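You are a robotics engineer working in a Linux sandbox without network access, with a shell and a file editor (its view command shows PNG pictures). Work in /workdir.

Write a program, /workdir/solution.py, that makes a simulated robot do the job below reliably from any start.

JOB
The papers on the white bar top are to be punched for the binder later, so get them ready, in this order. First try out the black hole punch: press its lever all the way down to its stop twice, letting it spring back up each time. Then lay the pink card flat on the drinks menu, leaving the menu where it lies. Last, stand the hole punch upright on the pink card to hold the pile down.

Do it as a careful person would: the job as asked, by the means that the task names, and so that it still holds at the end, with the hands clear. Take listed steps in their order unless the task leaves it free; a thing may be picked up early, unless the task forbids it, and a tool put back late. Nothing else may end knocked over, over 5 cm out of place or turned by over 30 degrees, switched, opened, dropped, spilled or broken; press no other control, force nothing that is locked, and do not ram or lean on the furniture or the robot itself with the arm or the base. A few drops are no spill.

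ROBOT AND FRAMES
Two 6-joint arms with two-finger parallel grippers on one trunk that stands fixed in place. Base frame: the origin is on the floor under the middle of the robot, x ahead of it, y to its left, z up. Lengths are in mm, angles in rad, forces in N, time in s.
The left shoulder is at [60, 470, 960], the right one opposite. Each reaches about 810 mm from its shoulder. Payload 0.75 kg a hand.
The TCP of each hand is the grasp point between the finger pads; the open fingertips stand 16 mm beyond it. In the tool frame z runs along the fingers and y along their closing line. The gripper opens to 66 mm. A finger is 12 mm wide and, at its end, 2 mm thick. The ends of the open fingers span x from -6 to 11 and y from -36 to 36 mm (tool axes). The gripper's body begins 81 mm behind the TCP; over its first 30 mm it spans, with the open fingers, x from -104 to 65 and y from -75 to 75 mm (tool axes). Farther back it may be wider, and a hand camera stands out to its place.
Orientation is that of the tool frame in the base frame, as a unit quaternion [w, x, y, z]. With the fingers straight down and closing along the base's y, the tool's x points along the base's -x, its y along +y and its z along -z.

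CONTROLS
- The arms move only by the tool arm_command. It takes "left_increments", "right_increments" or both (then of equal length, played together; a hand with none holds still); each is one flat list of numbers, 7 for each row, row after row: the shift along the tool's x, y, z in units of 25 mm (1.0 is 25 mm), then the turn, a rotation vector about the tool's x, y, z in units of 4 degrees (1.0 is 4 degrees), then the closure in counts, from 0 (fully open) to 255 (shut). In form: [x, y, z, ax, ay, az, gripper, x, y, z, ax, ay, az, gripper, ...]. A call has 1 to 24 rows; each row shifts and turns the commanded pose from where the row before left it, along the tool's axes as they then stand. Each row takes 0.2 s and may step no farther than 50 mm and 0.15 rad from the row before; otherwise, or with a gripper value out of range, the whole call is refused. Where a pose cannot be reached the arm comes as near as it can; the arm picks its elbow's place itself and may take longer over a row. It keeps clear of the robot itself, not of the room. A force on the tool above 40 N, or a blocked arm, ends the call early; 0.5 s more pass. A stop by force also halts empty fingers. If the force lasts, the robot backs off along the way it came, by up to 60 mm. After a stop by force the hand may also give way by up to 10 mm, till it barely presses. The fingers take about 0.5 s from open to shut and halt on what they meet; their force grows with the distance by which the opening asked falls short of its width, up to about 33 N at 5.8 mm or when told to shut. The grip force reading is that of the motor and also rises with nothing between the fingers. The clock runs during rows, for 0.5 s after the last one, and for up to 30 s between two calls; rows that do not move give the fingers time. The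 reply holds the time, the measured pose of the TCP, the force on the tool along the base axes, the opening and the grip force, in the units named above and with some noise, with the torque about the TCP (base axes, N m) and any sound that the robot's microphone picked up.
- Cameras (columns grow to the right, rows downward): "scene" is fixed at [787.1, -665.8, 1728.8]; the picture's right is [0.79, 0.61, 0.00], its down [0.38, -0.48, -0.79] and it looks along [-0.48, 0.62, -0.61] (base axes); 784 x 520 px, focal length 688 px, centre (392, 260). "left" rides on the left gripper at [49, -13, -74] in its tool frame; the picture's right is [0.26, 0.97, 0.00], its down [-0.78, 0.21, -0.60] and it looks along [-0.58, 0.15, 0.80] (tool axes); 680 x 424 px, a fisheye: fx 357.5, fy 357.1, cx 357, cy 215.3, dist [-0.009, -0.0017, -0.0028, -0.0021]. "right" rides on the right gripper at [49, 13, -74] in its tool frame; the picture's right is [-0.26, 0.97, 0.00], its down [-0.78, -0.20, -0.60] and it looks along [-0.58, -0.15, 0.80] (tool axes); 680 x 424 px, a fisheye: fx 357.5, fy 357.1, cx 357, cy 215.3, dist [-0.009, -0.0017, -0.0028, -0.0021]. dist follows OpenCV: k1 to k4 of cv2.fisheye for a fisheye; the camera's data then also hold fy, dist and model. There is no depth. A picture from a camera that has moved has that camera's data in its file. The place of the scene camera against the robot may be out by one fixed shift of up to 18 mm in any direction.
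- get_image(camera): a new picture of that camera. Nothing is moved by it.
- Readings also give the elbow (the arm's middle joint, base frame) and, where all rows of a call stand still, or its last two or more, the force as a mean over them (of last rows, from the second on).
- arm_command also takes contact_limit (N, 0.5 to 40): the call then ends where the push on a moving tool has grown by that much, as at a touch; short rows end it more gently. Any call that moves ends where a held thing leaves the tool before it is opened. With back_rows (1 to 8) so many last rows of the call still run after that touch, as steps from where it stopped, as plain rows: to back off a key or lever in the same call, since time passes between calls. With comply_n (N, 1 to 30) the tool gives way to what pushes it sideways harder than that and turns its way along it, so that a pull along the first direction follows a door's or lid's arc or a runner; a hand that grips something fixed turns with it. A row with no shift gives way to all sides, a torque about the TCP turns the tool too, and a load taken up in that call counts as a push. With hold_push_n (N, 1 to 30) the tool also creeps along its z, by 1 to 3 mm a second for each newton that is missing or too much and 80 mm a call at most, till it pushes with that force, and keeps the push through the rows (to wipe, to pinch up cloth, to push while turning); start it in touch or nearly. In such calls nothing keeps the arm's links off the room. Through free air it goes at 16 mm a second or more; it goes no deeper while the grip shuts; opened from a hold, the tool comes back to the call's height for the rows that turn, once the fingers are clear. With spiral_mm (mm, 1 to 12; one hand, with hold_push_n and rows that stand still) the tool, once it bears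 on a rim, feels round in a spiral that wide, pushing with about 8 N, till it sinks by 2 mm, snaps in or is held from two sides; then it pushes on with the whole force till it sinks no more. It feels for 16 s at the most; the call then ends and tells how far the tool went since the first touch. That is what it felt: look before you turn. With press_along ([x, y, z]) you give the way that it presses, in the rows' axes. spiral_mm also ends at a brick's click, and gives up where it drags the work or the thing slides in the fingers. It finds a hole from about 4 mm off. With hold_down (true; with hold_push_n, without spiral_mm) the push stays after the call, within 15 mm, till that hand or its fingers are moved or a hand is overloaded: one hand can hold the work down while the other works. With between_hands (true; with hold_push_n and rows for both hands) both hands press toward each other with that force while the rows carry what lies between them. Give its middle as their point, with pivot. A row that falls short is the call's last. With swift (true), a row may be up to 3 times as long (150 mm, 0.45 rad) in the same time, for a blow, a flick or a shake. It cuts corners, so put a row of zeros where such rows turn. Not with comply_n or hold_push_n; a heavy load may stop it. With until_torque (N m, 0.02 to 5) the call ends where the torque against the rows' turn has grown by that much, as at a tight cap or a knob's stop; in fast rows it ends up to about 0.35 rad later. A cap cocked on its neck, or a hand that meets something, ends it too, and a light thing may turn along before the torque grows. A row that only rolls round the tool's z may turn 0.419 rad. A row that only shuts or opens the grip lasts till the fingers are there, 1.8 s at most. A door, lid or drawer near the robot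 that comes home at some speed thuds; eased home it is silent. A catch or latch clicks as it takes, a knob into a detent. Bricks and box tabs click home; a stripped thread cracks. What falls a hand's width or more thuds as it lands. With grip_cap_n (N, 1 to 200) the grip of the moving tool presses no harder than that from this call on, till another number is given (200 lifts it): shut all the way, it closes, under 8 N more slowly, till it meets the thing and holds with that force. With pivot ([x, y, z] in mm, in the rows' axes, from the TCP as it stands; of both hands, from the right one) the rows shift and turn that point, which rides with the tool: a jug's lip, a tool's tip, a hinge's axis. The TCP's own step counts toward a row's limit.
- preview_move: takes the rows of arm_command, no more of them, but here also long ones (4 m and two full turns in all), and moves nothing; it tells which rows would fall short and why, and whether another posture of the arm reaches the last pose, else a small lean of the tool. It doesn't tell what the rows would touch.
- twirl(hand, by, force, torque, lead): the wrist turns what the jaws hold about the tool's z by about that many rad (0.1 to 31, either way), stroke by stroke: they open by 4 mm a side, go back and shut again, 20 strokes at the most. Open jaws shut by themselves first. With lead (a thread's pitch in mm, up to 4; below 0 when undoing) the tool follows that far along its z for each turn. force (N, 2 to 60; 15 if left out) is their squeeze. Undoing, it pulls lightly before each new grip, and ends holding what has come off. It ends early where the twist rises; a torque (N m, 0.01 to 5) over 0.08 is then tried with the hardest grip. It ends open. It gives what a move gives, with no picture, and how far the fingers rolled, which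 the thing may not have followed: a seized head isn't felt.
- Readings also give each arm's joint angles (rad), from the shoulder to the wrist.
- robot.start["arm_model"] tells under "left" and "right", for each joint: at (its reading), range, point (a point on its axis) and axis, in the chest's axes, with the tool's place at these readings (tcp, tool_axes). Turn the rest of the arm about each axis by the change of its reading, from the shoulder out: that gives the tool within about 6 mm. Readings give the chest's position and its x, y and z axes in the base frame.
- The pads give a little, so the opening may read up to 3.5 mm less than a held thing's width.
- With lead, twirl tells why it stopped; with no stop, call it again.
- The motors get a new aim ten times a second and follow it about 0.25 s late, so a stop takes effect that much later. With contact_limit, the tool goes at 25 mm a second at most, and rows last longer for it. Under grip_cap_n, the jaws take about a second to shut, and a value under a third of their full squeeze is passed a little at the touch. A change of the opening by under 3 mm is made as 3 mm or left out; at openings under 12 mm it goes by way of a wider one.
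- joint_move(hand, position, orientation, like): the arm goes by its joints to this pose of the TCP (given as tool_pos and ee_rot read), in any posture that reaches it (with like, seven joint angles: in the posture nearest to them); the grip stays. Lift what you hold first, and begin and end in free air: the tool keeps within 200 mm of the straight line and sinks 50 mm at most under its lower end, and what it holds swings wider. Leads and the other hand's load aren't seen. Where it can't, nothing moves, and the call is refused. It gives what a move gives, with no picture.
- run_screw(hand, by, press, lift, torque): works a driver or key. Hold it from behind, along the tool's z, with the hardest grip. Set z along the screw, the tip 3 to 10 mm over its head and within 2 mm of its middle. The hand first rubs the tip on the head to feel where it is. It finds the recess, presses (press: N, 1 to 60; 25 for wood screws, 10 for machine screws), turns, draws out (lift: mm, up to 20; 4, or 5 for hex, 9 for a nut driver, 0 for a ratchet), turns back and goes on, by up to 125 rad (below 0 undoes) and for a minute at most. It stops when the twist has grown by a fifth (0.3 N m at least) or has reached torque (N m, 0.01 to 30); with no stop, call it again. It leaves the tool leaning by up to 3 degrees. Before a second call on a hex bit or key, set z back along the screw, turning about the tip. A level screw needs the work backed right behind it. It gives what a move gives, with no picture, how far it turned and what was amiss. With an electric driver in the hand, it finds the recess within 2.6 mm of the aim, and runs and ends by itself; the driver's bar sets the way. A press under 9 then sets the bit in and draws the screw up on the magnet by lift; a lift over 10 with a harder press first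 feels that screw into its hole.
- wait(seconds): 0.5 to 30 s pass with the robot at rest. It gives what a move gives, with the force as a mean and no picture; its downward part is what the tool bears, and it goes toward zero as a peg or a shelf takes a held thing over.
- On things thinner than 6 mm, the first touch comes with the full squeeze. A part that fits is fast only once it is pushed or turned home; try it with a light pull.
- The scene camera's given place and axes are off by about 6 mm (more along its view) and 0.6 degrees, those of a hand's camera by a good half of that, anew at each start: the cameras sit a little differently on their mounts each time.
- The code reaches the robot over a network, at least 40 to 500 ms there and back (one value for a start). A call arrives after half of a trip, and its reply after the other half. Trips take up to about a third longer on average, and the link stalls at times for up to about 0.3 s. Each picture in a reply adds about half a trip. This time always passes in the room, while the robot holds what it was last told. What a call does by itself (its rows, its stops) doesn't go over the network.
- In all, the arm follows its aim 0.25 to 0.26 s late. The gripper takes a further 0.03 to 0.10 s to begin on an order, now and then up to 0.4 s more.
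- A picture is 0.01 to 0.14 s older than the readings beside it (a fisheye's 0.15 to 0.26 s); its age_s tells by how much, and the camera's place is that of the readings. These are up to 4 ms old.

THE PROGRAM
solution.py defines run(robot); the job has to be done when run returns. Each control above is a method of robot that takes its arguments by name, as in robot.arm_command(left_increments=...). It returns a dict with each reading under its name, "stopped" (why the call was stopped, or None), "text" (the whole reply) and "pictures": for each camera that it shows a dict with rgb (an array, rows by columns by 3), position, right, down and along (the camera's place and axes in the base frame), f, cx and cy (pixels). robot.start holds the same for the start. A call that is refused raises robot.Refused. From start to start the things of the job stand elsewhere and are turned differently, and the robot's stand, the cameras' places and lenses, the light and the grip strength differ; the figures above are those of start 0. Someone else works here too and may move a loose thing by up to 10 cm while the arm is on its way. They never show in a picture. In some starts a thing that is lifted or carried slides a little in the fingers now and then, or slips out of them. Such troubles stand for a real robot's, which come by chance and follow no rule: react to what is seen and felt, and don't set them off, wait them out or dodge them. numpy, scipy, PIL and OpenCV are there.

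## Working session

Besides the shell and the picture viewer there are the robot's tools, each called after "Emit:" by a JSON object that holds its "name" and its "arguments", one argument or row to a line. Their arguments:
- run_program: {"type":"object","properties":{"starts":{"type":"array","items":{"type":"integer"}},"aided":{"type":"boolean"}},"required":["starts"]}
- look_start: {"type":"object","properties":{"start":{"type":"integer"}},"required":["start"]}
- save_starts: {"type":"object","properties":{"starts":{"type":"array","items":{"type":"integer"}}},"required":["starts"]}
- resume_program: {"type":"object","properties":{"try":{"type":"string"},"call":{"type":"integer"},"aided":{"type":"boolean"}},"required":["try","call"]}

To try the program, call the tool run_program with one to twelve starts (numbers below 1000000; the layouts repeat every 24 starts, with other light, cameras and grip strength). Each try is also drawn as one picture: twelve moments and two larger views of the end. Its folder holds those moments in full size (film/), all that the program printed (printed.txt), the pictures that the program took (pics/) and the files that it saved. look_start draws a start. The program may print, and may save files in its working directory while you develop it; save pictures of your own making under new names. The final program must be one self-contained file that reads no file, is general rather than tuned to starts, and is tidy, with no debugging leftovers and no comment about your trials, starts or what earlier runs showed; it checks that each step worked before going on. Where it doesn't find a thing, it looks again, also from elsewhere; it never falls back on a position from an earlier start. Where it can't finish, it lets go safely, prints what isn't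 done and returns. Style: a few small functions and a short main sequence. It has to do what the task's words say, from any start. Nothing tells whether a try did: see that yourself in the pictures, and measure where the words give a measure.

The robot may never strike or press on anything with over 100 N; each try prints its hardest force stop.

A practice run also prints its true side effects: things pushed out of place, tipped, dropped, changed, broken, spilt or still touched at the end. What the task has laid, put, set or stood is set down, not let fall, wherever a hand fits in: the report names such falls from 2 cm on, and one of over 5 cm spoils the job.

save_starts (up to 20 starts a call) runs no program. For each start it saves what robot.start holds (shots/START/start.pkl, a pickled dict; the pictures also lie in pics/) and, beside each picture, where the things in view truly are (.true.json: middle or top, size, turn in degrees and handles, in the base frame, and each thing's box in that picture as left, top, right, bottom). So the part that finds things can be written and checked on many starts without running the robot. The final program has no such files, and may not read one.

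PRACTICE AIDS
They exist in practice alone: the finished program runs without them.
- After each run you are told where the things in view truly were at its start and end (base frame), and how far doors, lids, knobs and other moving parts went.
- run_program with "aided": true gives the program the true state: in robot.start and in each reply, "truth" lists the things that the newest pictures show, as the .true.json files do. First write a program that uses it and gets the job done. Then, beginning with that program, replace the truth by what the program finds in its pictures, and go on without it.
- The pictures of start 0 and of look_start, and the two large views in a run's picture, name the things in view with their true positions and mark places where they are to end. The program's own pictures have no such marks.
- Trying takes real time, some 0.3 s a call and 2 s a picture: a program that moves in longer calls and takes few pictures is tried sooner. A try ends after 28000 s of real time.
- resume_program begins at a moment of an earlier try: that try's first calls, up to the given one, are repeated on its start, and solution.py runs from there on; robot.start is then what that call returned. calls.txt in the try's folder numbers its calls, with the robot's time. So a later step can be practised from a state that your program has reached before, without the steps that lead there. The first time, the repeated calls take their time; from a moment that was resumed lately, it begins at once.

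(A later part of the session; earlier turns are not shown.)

View /tmp/m.png

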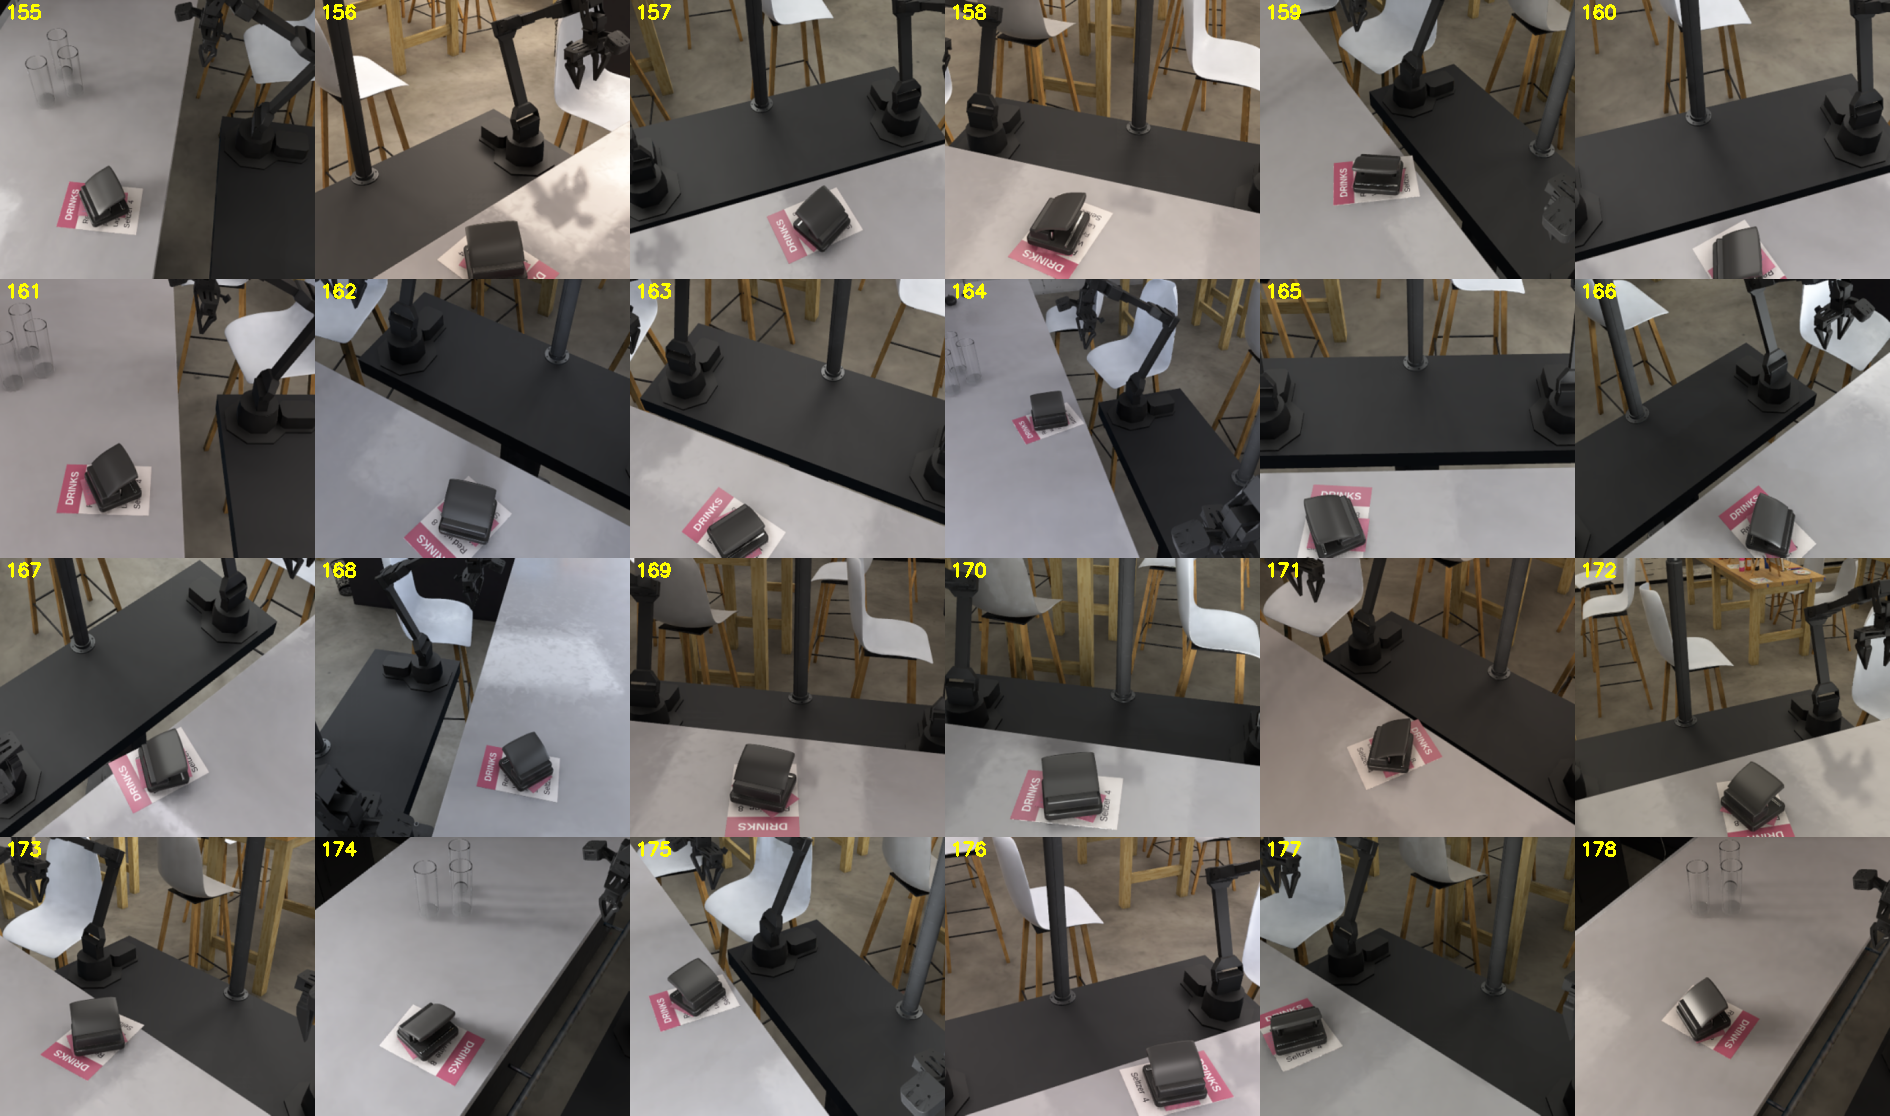

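View /workdir/runs/039_start177/film.png

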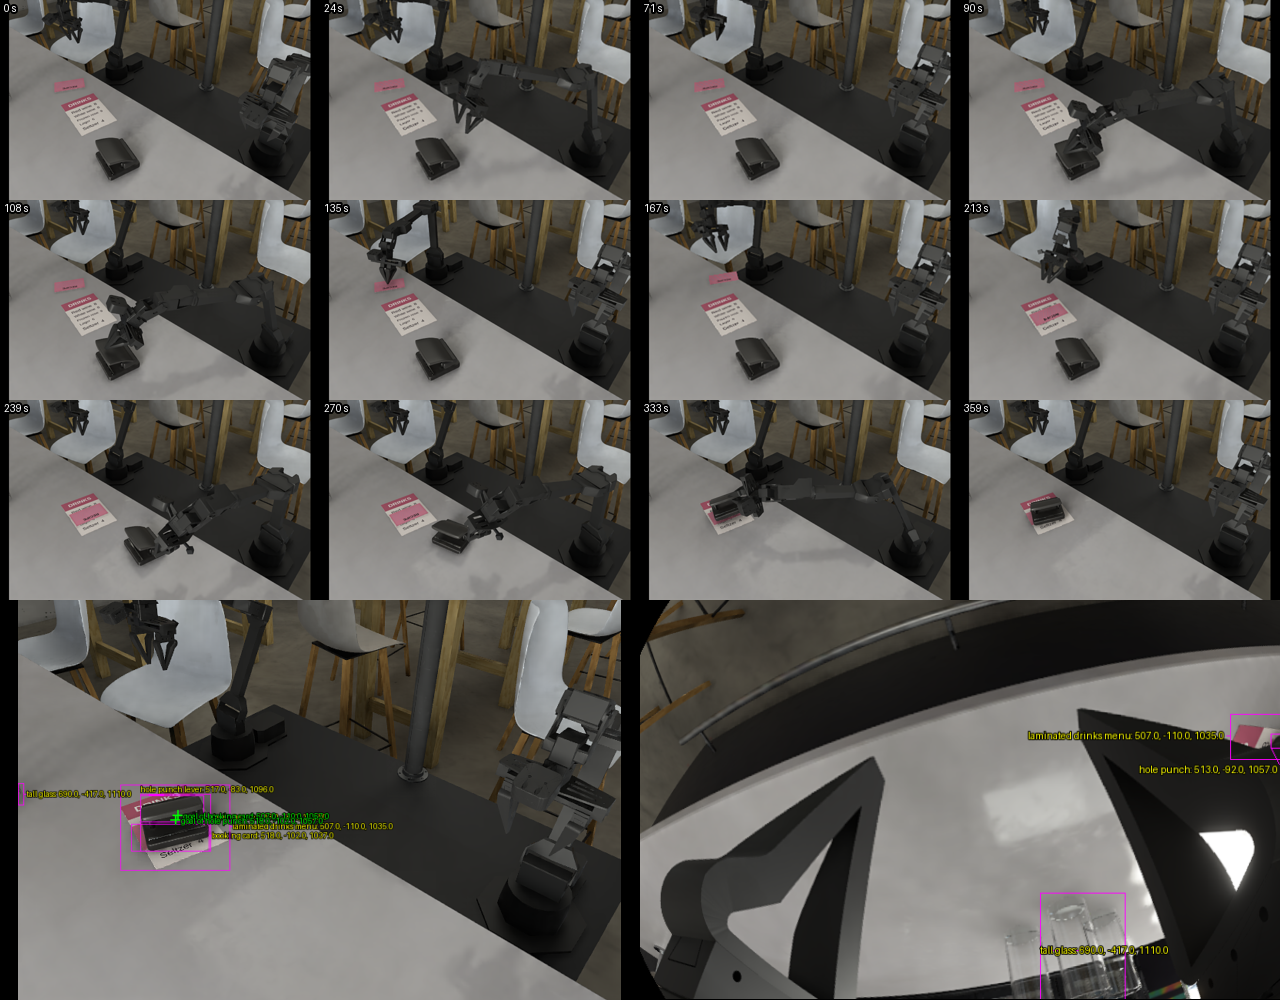

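```bash
cd /workdir; cmp solution.py dev/final_v4.py && echo same; wc -l solution.py; cat dev/peek.py; ls; ls runs 2>/dev/null | tail -30
```

```text
same
1386 solution.py
def run(robot):
    s = robot.start
    print({k: v for k, v in s.items() if k.startswith("left_") and k[5:] in ("tool_pos", "ft_force")})
    for t in robot.get_image(camera="scene")["truth"]:
        if "punch" in t["name"]:
            print({k: v for k, v in t.items() if k not in ("box", "size")})
    robot.get_image(camera="left")
dev
pics
runs
shots
solution.py
start0
037_start152
037_start95
037_start96
037_start97
037_start98
037_start99
038_start155
038_start156
038_start157
038_start158
038_start159
038_start160
038_start161
038_start162
038_start163
038_start164
038_start165
038_start166
039_start167
039_start168
039_start169
039_start170
039_start171
039_start172
039_start173
039_start174
039_start175
039_start176
039_start177
039_start178
```

```bash
cd /workdir; sed -n 1,420p solution.py
```

```text
"""Try out the hole punch, lay the pink card on the menu, and stand the punch on the card.

Lengths are in mm and angles in rad. Poses are 4 x 4 matrices in the base frame; a thing on the bar
has a place (x, y, yaw). The outlines of the things are fitted in every picture, which locates them
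and also calibrates the joints and cameras. All moves are planned on that estimate.
"""
from collections import namedtuple
from functools import partial
from itertools import islice, product

import cv2
import numpy as np
from scipy.ndimage import map_coordinates
from scipy.spatial.transform import Rotation

DEG = np.pi / 180


# ---------------------------------------------------------------------------------------- geometry

def shift(x=0.0, y=0.0, z=0.0):
    return np.array([[1, 0, 0, x], [0, 1, 0, y], [0, 0, 1, z], [0, 0, 0, 1.0]])


def turn(axis, angle):
    i, j = {"x": (1, 2), "y": (2, 0), "z": (0, 1)}[axis]
    pose = np.eye(4)
    pose[i, i] = pose[j, j] = np.cos(angle)
    pose[j, i] = np.sin(angle)
    pose[i, j] = -pose[j, i]
    return pose


def placed(place):
    return shift(place[0], place[1]) @ turn("z", place[2])


def nudge(six):
    """The pose for a shift and a rotation vector."""
    pose = shift(*six[:3])
    pose[:3, :3] = cv2.Rodrigues(np.array(six[3:], float))[0]
    return pose


def unnudge(pose):
    return np.r_[pose[:3, 3], Rotation.from_matrix(pose[:3, :3]).as_rotvec()]


def inverse(pose):
    return np.linalg.inv(pose)


def apply(pose, points):
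    return np.asarray(points, float) @ pose[:3, :3].T + pose[:3, 3]


def wrap(angle, period=2 * np.pi):
    return (angle + period / 2) % period - period / 2


def excess(value, limit, scale):
    return np.maximum(value - limit, 0) / scale


def unit(vectors):
    return vectors / np.maximum(np.linalg.norm(vectors, axis=-1, keepdims=True), 1e-9)


def box(xs, ys, zs):
    return np.array(list(product(xs, ys, zs)), float)


def gap(shape, place, other_shape, other_place):
    """The distance between the footprints of two things, by their separating axes; below 0 where they overlap."""
    a, b = apply(placed(place), shape)[:, :2], apply(placed(other_place), other_shape)[:, :2]
    angles = np.add.outer([place[2], other_place[2]], np.arange(4) * np.pi / 2).ravel()
    axes = np.array([np.cos(angles), np.sin(angles)])
    return ((a @ axes).min(0) - (b @ axes).max(0)).max()


def outside(shape, place, points):
    """How far points lie beyond the sides of a flat thing; below 0 within them."""
    local = apply(inverse(placed(place)), points)
    return np.maximum(shape.min(0) - local, local - shape.max(0))[..., :2].max(-1)


def rounded_box(half_x, ys, zs, radius):
    arc = np.linspace(0, np.pi / 2, 4)
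    return np.array([(sx * (half_x - radius + radius * np.cos(a)), y + sy * radius * (np.sin(a) - 1), z)
                     for sx in (-1, 1) for sy, y in zip((-1, 1), ys) for a in arc for z in zs])


# ------------------------------------------------------------------------------------------ shapes
# Each shape is a list of convex parts. The punch has its hinge at +y and its lever rises towards -y.

CARD = box((-63.5, 63.5), (-38, 38), (1.5,))
MENU = box((-70, 70), (-105, 105), (1,))
MENU_HEAD = box((-70, 70), (55.5, 105), (1,))
MENU_TEXT = box((-55, 52), (-88, 43), (1,))
BAR = box((0, 300), (-700, 700), (0,))
LEVER_RIBS = [np.vstack([box((-51, 51), (y,), (z - 7.5, z)), box((-20, 20), (y,), (z + 2,))])
              for y, z in ((30, 40.5), (10, 54), (-8, 62), (-26, 67), (-44, 70.5))]
PUNCH = [rounded_box(55.5, (-51, 51), (1, 15.5), 6), rounded_box(49.5, (2, 43), (15.5, 36), 3)]
PUNCH += [np.vstack(ribs) for ribs in zip(LEVER_RIBS, LEVER_RIBS[1:])]
SHAPES = {"punch": PUNCH, "card": [CARD], "menu": [MENU]}


def finger_parts(opening):
    """The two fingers' blades and then their knuckles, in the tool frame."""
    blade, knuckle = [((-1.4, 8.7), 0.5, (15,)), ((-12.6, 21.4), 28, (-48,))], [((-16, 32), 32, (-47, -81))]
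    return [np.vstack([box(xs, (side * opening / 2, side * (opening / 2 + thick)), zs) for xs, thick, zs in part])
            for part in (blade, knuckle) for side in (-1, 1)]


HINGE, HANDLE, STROKE = np.array([0, 29, 34.0]), np.array([0, -30, 70.0]), 16 * DEG
LEVER_GRIP, LEVER_SLOPE = (0, -27, 64), 12.5 * DEG
FOOT_RADIUS = 62  # how far from the punch's middle its friction on the bar acts
CARD_THICK, MENU_THICK = 1.5, 1.0
CARD_HOLD, CARD_LIFT, PUNCH_LIFT, LAY_OPENING = 14, 12, 30, 44
PINCHED = {"card": (0, 6), "punch": (4, 16)}  # the widths that the shut fingers read on a thing
TIP = np.array([3.6, 0, 15])
FLIP = turn("y", np.pi)
BLADES = [apply(FLIP, blade) for blade in finger_parts(66)[:2]]  # turned so that the hand's camera is above them
HAND_PARTS = [box((-30, 40), (-75, 75), (-111, -81)), box((-104, 65), (-28, 28), (-125, -81)),
              box((-45, 30), (-32, 32), (-200, -125))]  # rail, bracket with camera, wrist


# -------------------------------------------------------------------------------------- kinematics

class Linkage:
    """One arm's kinematics: waist, shoulder, elbow and a spherical wrist."""

    def __init__(self, start, side):
        model = start["arm_model"][side]
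        points = np.array(model["point"])
        upper, fore = points[3] - points[1], points[5] - points[3]
        self.shoulder = points[1] + np.round(start["chest position"])
        self.upper, self.fore = np.linalg.norm(upper), np.linalg.norm(fore)
        self.hand = np.linalg.norm(points[5] - model["tcp"])
        self.crook = np.arctan2(upper[0], upper[2]) - model["at"][1]
        self.sense = model["axis"][0][2]
        self.low, self.high = (np.delete(model["range"], 2, axis=0) + [5 * DEG, -5 * DEG]).T
        self.low[2], self.low[4] = 27 * DEG, 14 * DEG  # never straight at the elbow or the wrist

    def frames(self, q):
        """The frames of the elbow, the wrist and the tool."""
        waist = shift(*self.shoulder) @ turn("z", self.sense * q[0])
        elbow = waist @ turn("y", q[1] + self.crook) @ shift(z=self.upper) @ turn("y", q[2] - self.crook)
        wrist = elbow @ shift(z=self.fore) @ turn("z", self.sense * q[3]) @ turn("y", q[4])
        return elbow, wrist, wrist @ turn("z", self.sense * q[5]) @ shift(z=self.hand)

    def pose(self, q):
        return self.frames(q)[2]

    def solve(self, pose):
        """The joint angles for a tool pose, or None where it is out of reach."""
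        x, y, z = pose[:3, 3] - self.hand * pose[:3, 2] - self.shoulder
        square = x * x + y * y + z * z
        cosine = (square - self.upper ** 2 - self.fore ** 2) / (2 * self.upper * self.fore)
        if abs(cosine) > 1:
            return None
        waist, bend = np.arctan2(y, x), np.arccos(cosine)
        lean = np.arctan2(np.hypot(x, y), z) - np.arctan2(self.fore * np.sin(bend), self.upper + self.fore * cosine)
        rest = (turn("z", waist) @ turn("y", lean + bend)).T @ pose
        q = np.array([self.sense * waist, lean - self.crook, bend + self.crook,
                      self.sense * np.arctan2(rest[1, 2], rest[0, 2]), np.arccos(np.clip(rest[2, 2], -1, 1)),
                      self.sense * np.arctan2(rest[2, 1], -rest[2, 0])])
        return q if np.all((q >= self.low) & (q <= self.high)) else None

    def links(self, q):
        """The middle lines of the upper arm and the forearm, as points."""
        elbow, wrist, _ = self.frames(q)
        return np.linspace(self.shoulder, elbow[:3, 3], 8), np.linspace(elbow[:3, 3], wrist[:3, 3], 8)


# ------------------------------------------------------------------------------------------ vision

class Picture:
    """A picture with its lens and the features that tell the things from the bar."""

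    def __init__(self, reply, name):
        self.name, data = name, reply["pictures"][name]
        self.given = shift(*data["position"])
        axes = np.column_stack([data["right"], data["down"], data["along"]])
        self.given[:3, :3] = Rotation.from_matrix(axes).as_matrix()
        self.focal = np.array([data["f"], data.get("fy", data["f"])])
        self.centre = np.array([data["cx"], data["cy"]]) - 0.5
        self.dist = data.get("dist")
        self.rgb = cv2.GaussianBlur(data["rgb"].astype(np.float32), (0, 0), 0.7) + 4
        self.clear = np.ones(self.rgb.shape[:2], np.float32)
        self.features = {}

    def project(self, points):
        """The pixels of points given in the camera's frame."""
        if self.dist is None:
            return points[..., :2] / np.maximum(points[..., 2:], 1.0) * self.focal + self.centre
        angle = np.minimum(np.arctan2(np.hypot(points[..., 0], points[..., 1]), points[..., 2]), 1.5)
        radius = angle * np.polyval([*self.dist[::-1], 1], angle ** 2)
        return unit(points[..., :2]) * radius[..., None] * self.focal + self.centre

    def hide(self, view, parts, margin):
        """Marks the pixels that convex parts may cover. view takes them into the camera's frame."""
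        cover = np.zeros(self.clear.shape, np.uint8)
        for part in parts:
            points = apply(view, np.linspace(part[:, None], part[None], 5).reshape(-1, 3))
            points = points[points[:, 2] > 0.3 * np.linalg.norm(points, axis=1)]
            if len(points) > 2:
                cv2.fillConvexPoly(cover, cv2.convexHull(self.project(points).astype(np.int32)), 1)
        self.clear[cv2.dilate(cover, np.ones((2 * margin + 1,) * 2, np.uint8)) > 0] = 0

    def balance(self, bar_points):
        """Measures colour and brightness against those of the bar top."""
        pixels = self.project(bar_points)
        pixels = pixels[sample(self.clear, pixels) > 0]
        if len(pixels) < 20:
            return False
        colours = np.column_stack([sample(self.rgb[..., i], pixels) for i in range(3)])
        bright = colours[colours[:, 1] >= np.percentile(colours[:, 1], 30)]
        tint = np.median(bright / bright[:, 1:2], axis=0)
        red, green, blue = np.moveaxis(self.rgb / (tint * np.percentile(bright[:, 1], 30)), 2, 0).astype(np.float32)
        light = np.maximum(red, green)
        pink = np.clip(3 * np.minimum(red - green, 6 * (blue - green) + 0.1) / np.maximum(light, 0.7), 0, 1)
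        stroke = cv2.morphologyEx(light, cv2.MORPH_BLACKHAT, np.ones((7, 7), np.uint8)) * (pink < 0.3)
        matt = cv2.morphologyEx(light, cv2.MORPH_OPEN, np.ones((5, 5), np.uint8))  # without thin highlights
        brush = np.ones((3, 3) if self.dist is None else (11, 11), np.uint8)  # wipes out the print
        self.features = {"pink": pink, "light": light, "shade": -np.minimum(matt, 1.1),
                         "plain pink": cv2.morphologyEx(pink, cv2.MORPH_CLOSE, brush),
                         "paper": cv2.morphologyEx(light, cv2.MORPH_CLOSE, brush),
                         "dark": np.clip(2.5 * (0.85 - light), 0, 1),
                         "ink": np.clip(20 * cv2.blur(stroke, (15, 15)), 0, 1)}
        return True


def sample(image, pixels):
    return map_coordinates(image, [pixels[..., 1], pixels[..., 0]], order=1)


def cast(eye, points, height):
    """Where the rays from the eye through the points meet the level at this height."""
    drop = np.maximum(eye[2] - points[..., 2:], 1.0)
    return eye[:2] + (points[..., :2] - eye[:2]) * (eye[2] - height) / drop


def outline(parts, eye, spacing):
    """Points on a shape's silhouette as seen from the eye, and their tangents (anticlockwise)."""
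    shadows = [cast(eye, part, 0).astype(np.float32) for part in parts]
    hulls = [cv2.convexHull(shadow) for shadow in shadows]
    points, tangents = [], []
    for part, shadow in zip(parts, shadows):
        corners = part[cv2.convexHull(shadow, returnPoints=False)[:, 0]]
        for a, b in zip(corners, np.roll(corners, -1, axis=0)):
            count = round(np.linalg.norm(b - a) / spacing)
            points += [a + (b - a) * (i + 0.5) / count for i in range(count)]
            tangents += [unit(b - a)] * count
    points, tangents = np.array(points), np.array(tangents)
    spots = cast(eye, points, 0)
    beside = spots + 1.5 * unit(cast(eye, points + tangents, 0) - spots) @ [[0, -1], [1, 0]]
    free = [all(cv2.pointPolygonTest(hull, tuple(spot), False) < 0 for hull in hulls) for spot in beside]
    return points[free], tangents[free]


def match(picture, camera, layers, around, reach, yaws, usable, favour=0.0):
    """For each yaw, the best score (1 is a perfect match) and place of a shape within reach of a place.

    The picture is laid out on the bar and compared with the shape's silhouette. The camera's pose is taken
    from the bar's level, and layers are (feature, parts) pairs. The given place itself gains by favour.
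    """
    cell, half = 3.0, 45
    height = max(part[:, 2].max() for part in layers[0][1]) / 2
    steps = [cell * np.arange(-(r // cell + half), r // cell + half + 1) for r in reach]
    grid = np.stack(np.meshgrid(around[0] + steps[0], around[1] + steps[1], [height]), -1)[:, :, 0]
    pixels = picture.project(apply(inverse(camera), grid))
    known = sample(picture.clear, pixels) * usable(grid)
    maps = [((2 * sample(picture.features[name], pixels) - 1) * known).astype(np.float32) for name, _ in layers]
    spots = grid[half:-half, half:-half, :2]
    nearness = favour * np.exp(-0.5 * np.square((spots - around[:2]) / 30).sum(2))
    matches = []
    for yaw in yaws:
        score = nearness * np.exp(-0.5 * (wrap(yaw - around[2]) / (12 * DEG)) ** 2)
        for (name, parts), seen in zip(layers, maps):
            inside = np.zeros((2 * half + 1,) * 2, np.uint8)
            for part in parts:
                corners = cast(camera[:3, 3], apply(placed([*around[:2], yaw]), part), height) - around[:2]
                cv2.fillConvexPoly(inside, cv2.convexHull(((corners / cell + half) * 16).astype(np.int32)), 1, shift=4)
            rim = cv2.dilate(inside, np.ones((9, 9), np.uint8)) - inside
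            template = 0.2 * inside / inside.sum() if name == "ink" else (inside / inside.sum() - rim / rim.sum()) / 2
            score = score + cv2.matchTemplate(seen, template.astype(np.float32), cv2.TM_CCORR)
        _, top, _, (column, row) = cv2.minMaxLoc(score)
        matches.append((top, *spots[row, column], yaw))
    return np.array(sorted(matches, reverse=True))


def find_steps(picture, feature, pixels, normals, span, most):
    """Along each normal: the offset at which the feature falls most, its fall, and whether all was in view.

    Once the feature has fallen by most, further steps do not count.
    """
    offsets = np.arange(-span - 1.5, span + 1.6, 0.5)
    lines = pixels[:, None] + normals[:, None] * offsets[:, None]
    values = sample(picture.features[feature], lines)
    values = np.maximum(values, values[:, :1] - most)
    falls = values[:, :-6] - values[:, 6:]
    favoured = falls * np.exp(-0.5 * (offsets[3:-3] / span) ** 2)
    near = np.abs(np.arange(falls.shape[1]) - favoured.argmax(1)[:, None]) <= 4
    strength = (falls * near).max(1)
    weights = np.maximum(falls - 0.6 * strength[:, None], 1e-9) * near
    return weights @ offsets[3:-3] / weights.sum(1), strength, sample(picture.clear, lines).min(1) > 0.5


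# ---------------------------------------------------------------------------------------- estimate

SIDES = ("left", "right")
BAR_LEVEL = 1035.0
EDGE_GRID = box(range(200, 560, 2), range(-600, 601, 8), (0,)).reshape(180, -1, 3)  # where the bar's edge is sought
LAYERS = {"punch": [("dark", PUNCH)], "card": [("pink", [CARD])], "menu": [("pink", [MENU_HEAD]), ("ink", [MENU_TEXT])]}
EDGES = {"punch": [("shade", PUNCH, 0.15)], "card": [("plain pink", [CARD], 0.25)],  # feature, parts, least step
         "menu": [("plain pink", [MENU_HEAD], 0.25), ("paper", [MENU], 0.04)],
         "bar": [("light", [BAR], 0.12)], "fingers": [("shade", BLADES, 0.2)]}
SLACK = {"punch": 1.1, "card": 0.3, "menu": 0.3, "bar": 1.0, "fingers": 0.1}  # how far off an outline may be
ANYWHERE = [150, 150, 1]
SPREADS = {"level": [2], "bar": [25, 1e-3, 2 * DEG], "scene camera": [12] * 3 + [0.6 * DEG] * 3,
           "jitter": [1] * 3 + [0.15 * DEG] * 3,
           **{side: np.array([0.8, 0.8, 1, 2, 2, 2]) * DEG for side in SIDES},
           **{side + " camera": [2.5, 2.5, 5] + [0.3 * DEG] * 3 for side in SIDES},
           **{name + suffix: ANYWHERE for name in LAYERS for suffix in ("", " moved")}}
SLOT = {name: np.arange(end - len(spread), end) for (name, spread), end in
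        zip(SPREADS.items(), np.cumsum([len(spread) for spread in SPREADS.values()]))}
PRIOR = np.concatenate(list(SPREADS.values())).astype(float)
Fit = namedtuple("Fit", "share cover mean cov")  # share of the outline in view that fits, share of it in view
SURPRISING = 25


def surprise(name, mean, cov):
    """The square of how far a thing seems to have moved, in standard deviations."""
    slot = SLOT[name + " moved"]
    return mean[slot] @ np.linalg.solve(cov[np.ix_(slot, slot)], mean[slot])


class World:
    """One Gaussian estimate of the joints' offsets, the cameras' errors, the bar and the things on it."""

    def __init__(self, robot):
        self.robot, self.readings = robot, robot.start
        self.linkages = {side: Linkage(robot.start, side) for side in SIDES}
        self.mean, self.cov = np.zeros(len(PRIOR)), np.diag(PRIOR ** 2)
        self.found, self.unsure = set(), set(LAYERS)  # unsure: not seen since it was last touched
        self.held = {}  # name: the side that holds it, and its pose in the tool frame
        self.presses, self.doubts, self.slippery = 0, 0, False

    def __getitem__(self, name):
        return self.mean[SLOT[name]]

    @property
    def level(self):
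        return BAR_LEVEL + self["level"][0]

    @property
    def covered(self):
        """Whether the punch stands on the card or right beside it."""
        return gap(CARD, self["card"], PUNCH[0], self["punch"]) < 25

    def reading(self, side):
        return np.delete(self.readings[side + "_joint angles"], 2)

    def joints(self, side):
        return self.reading(side) + self[side]

    def tool(self, side):
        return self.linkages[side].pose(self.joints(side))

    def frame(self, name):
        return shift(z=self.level) @ placed(self[name])

    def inland(self, points):
        """How far points lie behind the bar's near edge."""
        x, _, yaw = self["bar"]
        return (points[..., 0] - x) * np.cos(yaw) + points[..., 1] * np.sin(yaw)

    def expect(self, name, place, spread=ANYWHERE):
        """Replaces what is known of a thing's place."""
        slot = SLOT[name]
        self.mean[slot] = place
        self.cov[slot] = self.cov[:, slot] = 0
        self.cov[slot, slot] = np.square(spread)

    def loosen(self):
        """Opens the joints' offsets to doubt, and has the survey made again."""
        for side in SIDES:
            self.expect(side, self[side], SPREADS[side])
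        self.found.discard("edge")

    def touched(self, name, place):
        """Notes that a thing should now lie at about this place."""
        self.expect(name, place, [20, 20, 20 * DEG])
        self.unsure.add(name)

    def released(self, name):
        side, hold = self.held.pop(name)
        pose = self.tool(side) @ hold
        self.touched(name, [*pose[:2, 3], np.arctan2(pose[1, 0], pose[0, 0])])

    def camera(self, picture, mean):
        """A picture's true camera pose, with the bar's level as height zero."""
        pose, name = picture.given, picture.name
        if name in SIDES:
            linkage, q = self.linkages[name], self.reading(name)
            pose = linkage.pose(q + mean[SLOT[name]]) @ inverse(linkage.pose(q)) @ pose @ nudge(mean[SLOT["jitter"]])
        return shift(z=-BAR_LEVEL - mean[SLOT["level"]][0]) @ pose @ nudge(mean[SLOT[name + " camera"]])

    def view(self, picture, name, mean):
        """The pose of a thing in a picture's camera frame."""
        if name == "fingers":
            as_read = self.linkages[picture.name].pose(self.reading(picture.name))
            return inverse(picture.given @ nudge(mean[SLOT[picture.name + " camera"]])) @ as_read @ FLIP
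        place = mean[SLOT[name]] + (mean[SLOT[name + " moved"]] if name in LAYERS else 0)
        return inverse(self.camera(picture, mean)) @ placed(place)

    def carried(self, picture, name):
        """The pose of a held thing in a picture's camera frame."""
        side, hold = self.held[name]
```

```bash
cd /workdir; cp dev/peek.py solution.py; cat dev/presses.py; sed -n 40,72p runs/039_start169/calls.txt | cut -c1-220
```

```text
"""runs of short arm calls = presses; prints their last call"""
import sys
for run in sys.argv[1:]:
    C=[l.split() for l in open(f'/workdir/runs/{run}/calls.txt')];out=[];n=0
    for i,(a,b) in enumerate(zip(C,C[1:])):
        if b[3]=='arm_command' and a[3]=='arm_command' and float(b[1])-float(a[1])<1.9 and i>20: n+=1
        else:
            if n>=3 and b[3]=='arm_command' and C[min(i+2,len(C)-1)][3]=='get_image': out.append((int(a[0]),n))
            n=0
    print(run,out[:5])
40 87.4 s arm_command
41 88.4 s arm_command
42 89.5 s arm_command
43 90.4 s arm_command
44 91.4 s arm_command
45 92.5 s arm_command
46 93.6 s arm_command
47 94.6 s arm_command
48 97.8 s arm_command
49 98.1 s get_image
50 99.1 s get_image
51 100.8 s arm_command
52 101.8 s arm_command
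53 102.8 s arm_command
54 103.1 s get_image
55 104.0 s get_image
56 106.7 s arm_command
57 107.8 s arm_command
58 108.1 s get_image
59 108.9 s get_image
60 110.8 s arm_command
61 111.8 s arm_command
62 112.8 s arm_command
63 113.8 s arm_command
64 114.8 s arm_command
65 115.9 s arm_command
66 116.8 s arm_command
67 117.9 s arm_command
68 118.9 s arm_command
69 122.1 s arm_command
70 122.4 s get_image
71 123.3 s get_image
72 128.4 s arm_command
```

Emit:
{"name": "resume_program", "arguments": {
  "try": "039_start169",
  "call": 47,
  "aided": true
}}

```text
start 169: the program ran to its end; ended at 96 s after 2 calls; force stops 0; side effects: hole punch lever is still touched; picture: runs/040_start169/film.png
truly, at the start (base frame, mm): hole punch lever middle [623.0, 261.0, 1093.0], turned to -0.0 degrees (shut 0.0, open 16.0); booking card middle [451.0, -191.0, 1036.0], turned 22.0 degrees; laminated drinks menu middle [545.0, 31.0, 1036.0], turned -79.0 degrees; hole punch middle [633.0, 265.0, 1054.0], turned -68.0 degrees
truly, at the end (base frame, mm): hole punch lever middle [619.0, 259.0, 1081.0], turned to 16.0 degrees (shut 0.0, open 16.0); booking card middle [451.0, -191.0, 1036.0], turned 22.0 degrees; laminated drinks menu middle [545.0, 31.0, 1036.0], turned -79.0 degrees; hole punch middle [633.0, 265.0, 1054.0], turned -68.0 degrees
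truly, parts that move: hole punch lever turns from 0 (shut) to 16 (open) degrees: -0 at the start, -0 to 16 on the way, 16 at the end
{'left_tool_pos': [589.7, 248.3, 1107.1], 'left_ft_force': [15.3, -5.4, 29.2]}
{'name': 'hole punch lever', 'centre': [619.0, 259.0, 1081.0], 'handles': [[592.0, 248.0, 1087.0]], 'moves': 'turns', 'axis': [0.37, -0.93, 0.0], 'pivot': [660.0, 276.0, 1069.0], 'now': 16.0, 'shut_open': [0.0, 16.0]}
{'name': 'hole punch', 'centre': [633.0, 265.0, 1054.0], 'yaw': -68.0, 'tilt': 0, 'foot_top_z': [1035.0, 1073.0]}
```

Emit:
{"name": "resume_program", "arguments": {
  "try": "039_start169",
  "call": 68,
  "aided": true
}}

```text
start 169: the program ran to its end; ended at 120 s after 2 calls; force stops 0; side effects: hole punch lever is still touched; picture: runs/041_start169/film.png
truly, at the start (base frame, mm): hole punch lever middle [623.0, 261.0, 1093.0], turned to -0.0 degrees (shut 0.0, open 16.0); booking card middle [451.0, -191.0, 1036.0], turned 22.0 degrees; laminated drinks menu middle [545.0, 31.0, 1036.0], turned -79.0 degrees; hole punch middle [633.0, 265.0, 1054.0], turned -68.0 degrees
truly, at the end (base frame, mm): hole punch lever middle [619.0, 259.0, 1081.0], turned to 16.0 degrees (shut 0.0, open 16.0); booking card middle [451.0, -191.0, 1036.0], turned 22.0 degrees; laminated drinks menu middle [545.0, 31.0, 1036.0], turned -79.0 degrees; hole punch middle [633.0, 265.0, 1054.0], turned -68.0 degrees
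truly, parts that move: hole punch lever turns from 0 (shut) to 16 (open) degrees: -0 at the start, -0 to 16 on the way, 16 at the end
{'left_tool_pos': [589.2, 249.4, 1107.1], 'left_ft_force': [16.7, -6.6, 29.1]}
{'name': 'hole punch lever', 'centre': [619.0, 259.0, 1081.0], 'handles': [[591.0, 248.0, 1087.0]], 'moves': 'turns', 'axis': [0.37, -0.93, 0.0], 'pivot': [660.0, 276.0, 1069.0], 'now': 16.0, 'shut_open': [0.0, 16.0]}
{'name': 'hole punch', 'centre': [633.0, 265.0, 1054.0], 'yaw': -68.0, 'tilt': 0, 'foot_top_z': [1035.0, 1073.0]}
```

Emit:
{"name": "resume_program", "arguments": {
  "try": "039_start170",
  "call": 44,
  "aided": true
}}

```text
start 170: the program ran to its end; ended at 112 s after 2 calls; force stops 0; side effects: hole punch lever is still touched; picture: runs/042_start170/film.png
truly, at the start (base frame, mm): hole punch lever middle [523.0, 294.0, 1093.0], turned to -0.0 degrees (shut 0.0, open 16.0); booking card middle [464.0, -237.0, 1036.0], turned 60.0 degrees; laminated drinks menu middle [512.0, 3.0, 1036.0], turned -175.0 degrees; hole punch middle [516.0, 301.0, 1054.0], turned 45.0 degrees; tall glass middle [690.0, -349.0, 1110.0], turned 180.0 degrees
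truly, at the end (base frame, mm): hole punch lever middle [527.0, 290.0, 1081.0], turned to 16.0 degrees (shut 0.0, open 16.0); booking card middle [464.0, -237.0, 1036.0], turned 60.0 degrees; laminated drinks menu middle [512.0, 3.0, 1036.0], turned -175.0 degrees; hole punch middle [516.0, 301.0, 1054.0], turned 45.0 degrees
truly, parts that move: hole punch lever turns from 0 (shut) to 16 (open) degrees: -0 at the start, -0 to 16 on the way, 16 at the end
{'left_tool_pos': [538.1, 274.2, 1103.7], 'left_ft_force': [9.3, -3.0, 30.2]}
{'name': 'hole punch lever', 'centre': [527.0, 290.0, 1081.0], 'handles': [[548.0, 269.0, 1087.0]], 'moves': 'turns', 'axis': [0.7, 0.71, 0.0], 'pivot': [496.0, 321.0, 1069.0], 'now': 16.0, 'shut_open': [0.0, 16.0]}
{'name': 'hole punch', 'centre': [516.0, 301.0, 1054.0], 'yaw': 45.0, 'tilt': 0, 'foot_top_z': [1035.0, 1073.0]}
```

Emit:
{"name": "resume_program", "arguments": {
  "try": "039_start170",
  "call": 63,
  "aided": true
}}

```text
start 170: the program ran to its end; ended at 139 s after 2 calls; force stops 0; side effects: hole punch lever is still touched; picture: runs/043_start170/film.png
truly, at the start (base frame, mm): hole punch lever middle [523.0, 294.0, 1093.0], turned to -0.0 degrees (shut 0.0, open 16.0); booking card middle [464.0, -237.0, 1036.0], turned 60.0 degrees; laminated drinks menu middle [512.0, 3.0, 1036.0], turned -175.0 degrees; hole punch middle [516.0, 301.0, 1054.0], turned 45.0 degrees; tall glass middle [690.0, -349.0, 1110.0], turned 180.0 degrees
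truly, at the end (base frame, mm): hole punch lever middle [527.0, 290.0, 1081.0], turned to 16.0 degrees (shut 0.0, open 16.0); booking card middle [464.0, -237.0, 1036.0], turned 60.0 degrees; laminated drinks menu middle [512.0, 3.0, 1036.0], turned -175.0 degrees; hole punch middle [516.0, 301.0, 1054.0], turned 45.0 degrees
truly, parts that move: hole punch lever turns from 0 (shut) to 16 (open) degrees: -0 at the start, -0 to 16 on the way, 16 at the end
{'left_tool_pos': [538.5, 273.9, 1103.8], 'left_ft_force': [12.8, -4.7, 29.3]}
{'name': 'hole punch lever', 'centre': [527.0, 290.0, 1081.0], 'handles': [[548.0, 269.0, 1087.0]], 'moves': 'turns', 'axis': [0.71, 0.71, 0.0], 'pivot': [495.0, 321.0, 1069.0], 'now': 16.0, 'shut_open': [0.0, 16.0]}
{'name': 'hole punch', 'centre': [516.0, 301.0, 1054.0], 'yaw': 45.0, 'tilt': 0, 'foot_top_z': [1035.0, 1073.0]}
```

Emit:
{"name": "resume_program", "arguments": {
  "try": "039_start171",
  "call": 45,
  "aided": true
}}

```text
start 171: the program ran to its end; ended at 84 s after 2 calls; force stops 0; side effects: hole punch lever is still touched; picture: runs/044_start171/film.png
truly, at the start (base frame, mm): hole punch lever middle [491.0, 318.0, 1093.0], turned to -0.0 degrees (shut 0.0, open 16.0); booking card middle [471.0, -188.0, 1036.0], turned 20.0 degrees; laminated drinks menu middle [445.0, 48.0, 1036.0], turned 66.0 degrees; hole punch middle [501.0, 314.0, 1054.0], turned -112.0 degrees; tall glass middle [690.0, -322.0, 1110.0], turned 180.0 degrees
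truly, at the end (base frame, mm): hole punch lever middle [487.0, 320.0, 1081.0], turned to 16.0 degrees (shut 0.0, open 16.0); booking card middle [471.0, -188.0, 1036.0], turned 20.0 degrees; laminated drinks menu middle [445.0, 48.0, 1036.0], turned 66.0 degrees; hole punch middle [501.0, 314.0, 1054.0], turned -112.0 degrees
truly, parts that move: hole punch lever turns from 0 (shut) to 16 (open) degrees: -0 at the start, -0 to 16 on the way, 16 at the end
{'left_tool_pos': [459.4, 324.4, 1110.5], 'left_ft_force': [7.1, -4.1, 27.3]}
{'name': 'hole punch lever', 'centre': [487.0, 320.0, 1081.0], 'handles': [[460.0, 331.0, 1087.0]], 'moves': 'turns', 'axis': [-0.37, -0.93, 0.0], 'pivot': [528.0, 303.0, 1069.0], 'now': 16.0, 'shut_open': [0.0, 16.0]}
{'name': 'hole punch', 'centre': [501.0, 314.0, 1054.0], 'yaw': -112.0, 'tilt': 0, 'foot_top_z': [1035.0, 1073.0]}
```

Emit:
{"name": "resume_program", "arguments": {
  "try": "039_start171",
  "call": 65,
  "aided": true
}}

```text
start 171: the program ran to its end; ended at 104 s after 2 calls; force stops 0; side effects: hole punch lever is still touched; picture: runs/045_start171/film.png
truly, at the start (base frame, mm): hole punch lever middle [491.0, 318.0, 1093.0], turned to -0.0 degrees (shut 0.0, open 16.0); booking card middle [471.0, -188.0, 1036.0], turned 20.0 degrees; laminated drinks menu middle [445.0, 48.0, 1036.0], turned 66.0 degrees; hole punch middle [501.0, 314.0, 1054.0], turned -112.0 degrees; tall glass middle [690.0, -322.0, 1110.0], turned 180.0 degrees
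truly, at the end (base frame, mm): hole punch lever middle [487.0, 320.0, 1081.0], turned to 16.0 degrees (shut 0.0, open 16.0); booking card middle [471.0, -188.0, 1036.0], turned 20.0 degrees; laminated drinks menu middle [445.0, 48.0, 1036.0], turned 66.0 degrees; hole punch middle [501.0, 314.0, 1054.0], turned -112.0 degrees
truly, parts that move: hole punch lever turns from 0 (shut) to 16 (open) degrees: -0 at the start, -0 to 16 on the way, 16 at the end
{'left_tool_pos': [460.8, 326.1, 1110.4], 'left_ft_force': [5.1, -3.4, 25.8]}
{'name': 'hole punch lever', 'centre': [487.0, 320.0, 1081.0], 'handles': [[460.0, 331.0, 1087.0]], 'moves': 'turns', 'axis': [-0.37, -0.93, 0.0], 'pivot': [528.0, 303.0, 1069.0], 'now': 16.0, 'shut_open': [0.0, 16.0]}
{'name': 'hole punch', 'centre': [501.0, 314.0, 1054.0], 'yaw': -112.0, 'tilt': 0, 'foot_top_z': [1035.0, 1073.0]}
```

Emit:
{"name": "resume_program", "arguments": {
  "try": "039_start172",
  "call": 45,
  "aided": true
}}

```text
start 172: the program ran to its end; ended at 94 s after 2 calls; force stops 0; side effects: hole punch lever is still touched; picture: runs/046_start172/film.png
truly, at the start (base frame, mm): hole punch lever middle [584.0, 314.0, 1093.0], turned to -0.0 degrees (shut 0.0, open 16.0); booking card middle [396.0, -202.0, 1036.0], turned -148.0 degrees; laminated drinks menu middle [519.0, -41.0, 1036.0], turned -102.0 degrees; hole punch middle [588.0, 304.0, 1054.0], turned -156.0 degrees; tall glass middle [690.0, -354.0, 1110.0], turned 180.0 degrees
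truly, at the end (base frame, mm): hole punch lever middle [582.0, 318.0, 1081.0], turned to 16.0 degrees (shut 0.0, open 16.0); booking card middle [396.0, -202.0, 1036.0], turned -148.0 degrees; laminated drinks menu middle [519.0, -41.0, 1036.0], turned -102.0 degrees; hole punch middle [588.0, 304.0, 1054.0], turned -157.0 degrees
truly, parts that move: hole punch lever turns from 0 (shut) to 16 (open) degrees: -0 at the start, -0 to 16 on the way, 16 at the end
{'left_tool_pos': [565.3, 342.3, 1103.8], 'left_ft_force': [4.2, -2.1, 29.8]}
{'name': 'hole punch lever', 'centre': [582.0, 318.0, 1081.0], 'handles': [[570.0, 345.0, 1087.0]], 'moves': 'turns', 'axis': [-0.92, -0.4, 0.0], 'pivot': [600.0, 277.0, 1069.0], 'now': 16.0, 'shut_open': [0.0, 16.0]}
{'name': 'hole punch', 'centre': [588.0, 304.0, 1054.0], 'yaw': -157.0, 'tilt': 0, 'foot_top_z': [1035.0, 1073.0]}
```

Emit:
{"name": "resume_program", "arguments": {
  "try": "039_start172",
  "call": 66,
  "aided": true
}}

```text
start 172: the program ran to its end; ended at 116 s after 2 calls; force stops 0; side effects: hole punch lever is still touched; picture: runs/047_start172/film.png
truly, at the start (base frame, mm): hole punch lever middle [584.0, 314.0, 1093.0], turned to -0.0 degrees (shut 0.0, open 16.0); booking card middle [396.0, -202.0, 1036.0], turned -148.0 degrees; laminated drinks menu middle [519.0, -41.0, 1036.0], turned -102.0 degrees; hole punch middle [588.0, 304.0, 1054.0], turned -156.0 degrees; tall glass middle [690.0, -354.0, 1110.0], turned 180.0 degrees
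truly, at the end (base frame, mm): hole punch lever middle [582.0, 318.0, 1081.0], turned to 16.0 degrees (shut 0.0, open 16.0); booking card middle [396.0, -202.0, 1036.0], turned -148.0 degrees; laminated drinks menu middle [519.0, -41.0, 1036.0], turned -102.0 degrees; hole punch middle [588.0, 303.0, 1054.0], turned -157.0 degrees
truly, parts that move: hole punch lever turns from 0 (shut) to 16 (open) degrees: -0 at the start, -0 to 16 on the way, 16 at the end
{'left_tool_pos': [565.4, 342.9, 1103.9], 'left_ft_force': [5.5, -1.8, 27.7]}
{'name': 'hole punch lever', 'centre': [582.0, 318.0, 1081.0], 'handles': [[571.0, 344.0, 1087.0]], 'moves': 'turns', 'axis': [-0.92, -0.4, 0.0], 'pivot': [600.0, 277.0, 1069.0], 'now': 16.0, 'shut_open': [0.0, 16.0]}
{'name': 'hole punch', 'centre': [588.0, 303.0, 1054.0], 'yaw': -157.0, 'tilt': 0, 'foot_top_z': [1035.0, 1073.0]}
```

Emit:
{"name": "resume_program", "arguments": {
  "try": "039_start173",
  "call": 44,
  "aided": true
}}

```text
start 173: the program ran to its end; ended at 88 s after 2 calls; force stops 0; side effects: hole punch lever is still touched; picture: runs/048_start173/film.png
truly, at the start (base frame, mm): hole punch lever middle [467.0, 288.0, 1093.0], turned to -0.0 degrees (shut 0.0, open 16.0); booking card middle [419.0, -277.0, 1036.0], turned 109.0 degrees; laminated drinks menu middle [432.0, 21.0, 1036.0], turned -80.0 degrees; hole punch middle [460.0, 296.0, 1054.0], turned 40.0 degrees; tall glass middle [690.0, -411.0, 1110.0], turned 180.0 degrees
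truly, at the end (base frame, mm): hole punch lever middle [470.0, 284.0, 1081.0], turned to 16.0 degrees (shut 0.0, open 16.0); booking card middle [419.0, -277.0, 1036.0], turned 109.0 degrees; laminated drinks menu middle [432.0, 21.0, 1036.0], turned -80.0 degrees; hole punch middle [460.0, 296.0, 1054.0], turned 40.0 degrees; tall glass middle [690.0, -411.0, 1110.0], turned 180.0 degrees
truly, parts that move: hole punch lever turns from 0 (shut) to 16 (open) degrees: -0 at the start, -0 to 16 on the way, 16 at the end
{'left_tool_pos': [482.1, 268.1, 1104.5], 'left_ft_force': [14.9, -6.6, 26.2]}
{'name': 'hole punch lever', 'centre': [470.0, 284.0, 1081.0], 'handles': [[489.0, 262.0, 1087.0]], 'moves': 'turns', 'axis': [0.76, 0.65, 0.0], 'pivot': [441.0, 318.0, 1069.0], 'now': 16.0, 'shut_open': [0.0, 16.0]}
{'name': 'hole punch', 'centre': [460.0, 296.0, 1054.0], 'yaw': 40.0, 'tilt': 0, 'foot_top_z': [1035.0, 1073.0]}
```

Emit:
{"name": "resume_program", "arguments": {
  "try": "039_start173",
  "call": 63,
  "aided": true
}}

```text
start 173: the program ran to its end; ended at 107 s after 2 calls; force stops 0; side effects: hole punch lever is still touched; picture: runs/049_start173/film.png
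truly, at the start (base frame, mm): hole punch lever middle [467.0, 288.0, 1093.0], turned to -0.0 degrees (shut 0.0, open 16.0); booking card middle [419.0, -277.0, 1036.0], turned 109.0 degrees; laminated drinks menu middle [432.0, 21.0, 1036.0], turned -80.0 degrees; hole punch middle [460.0, 296.0, 1054.0], turned 40.0 degrees; tall glass middle [690.0, -411.0, 1110.0], turned 180.0 degrees
truly, at the end (base frame, mm): hole punch lever middle [469.0, 285.0, 1081.0], turned to 16.0 degrees (shut 0.0, open 16.0); booking card middle [419.0, -277.0, 1036.0], turned 109.0 degrees; laminated drinks menu middle [432.0, 21.0, 1036.0], turned -80.0 degrees; hole punch middle [459.0, 296.0, 1054.0], turned 40.0 degrees; tall glass middle [690.0, -411.0, 1110.0], turned 180.0 degrees
truly, parts that move: hole punch lever turns from 0 (shut) to 16 (open) degrees: -0 at the start, -0 to 16 on the way, 16 at the end
{'left_tool_pos': [481.5, 266.3, 1104.4], 'left_ft_force': [14.6, -7.9, 28.4]}
{'name': 'hole punch lever', 'centre': [469.0, 285.0, 1081.0], 'handles': [[488.0, 262.0, 1087.0]], 'moves': 'turns', 'axis': [0.76, 0.65, 0.0], 'pivot': [441.0, 318.0, 1069.0], 'now': 16.0, 'shut_open': [0.0, 16.0]}
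{'name': 'hole punch', 'centre': [459.0, 296.0, 1054.0], 'yaw': 40.0, 'tilt': 0, 'foot_top_z': [1035.0, 1073.0]}
```

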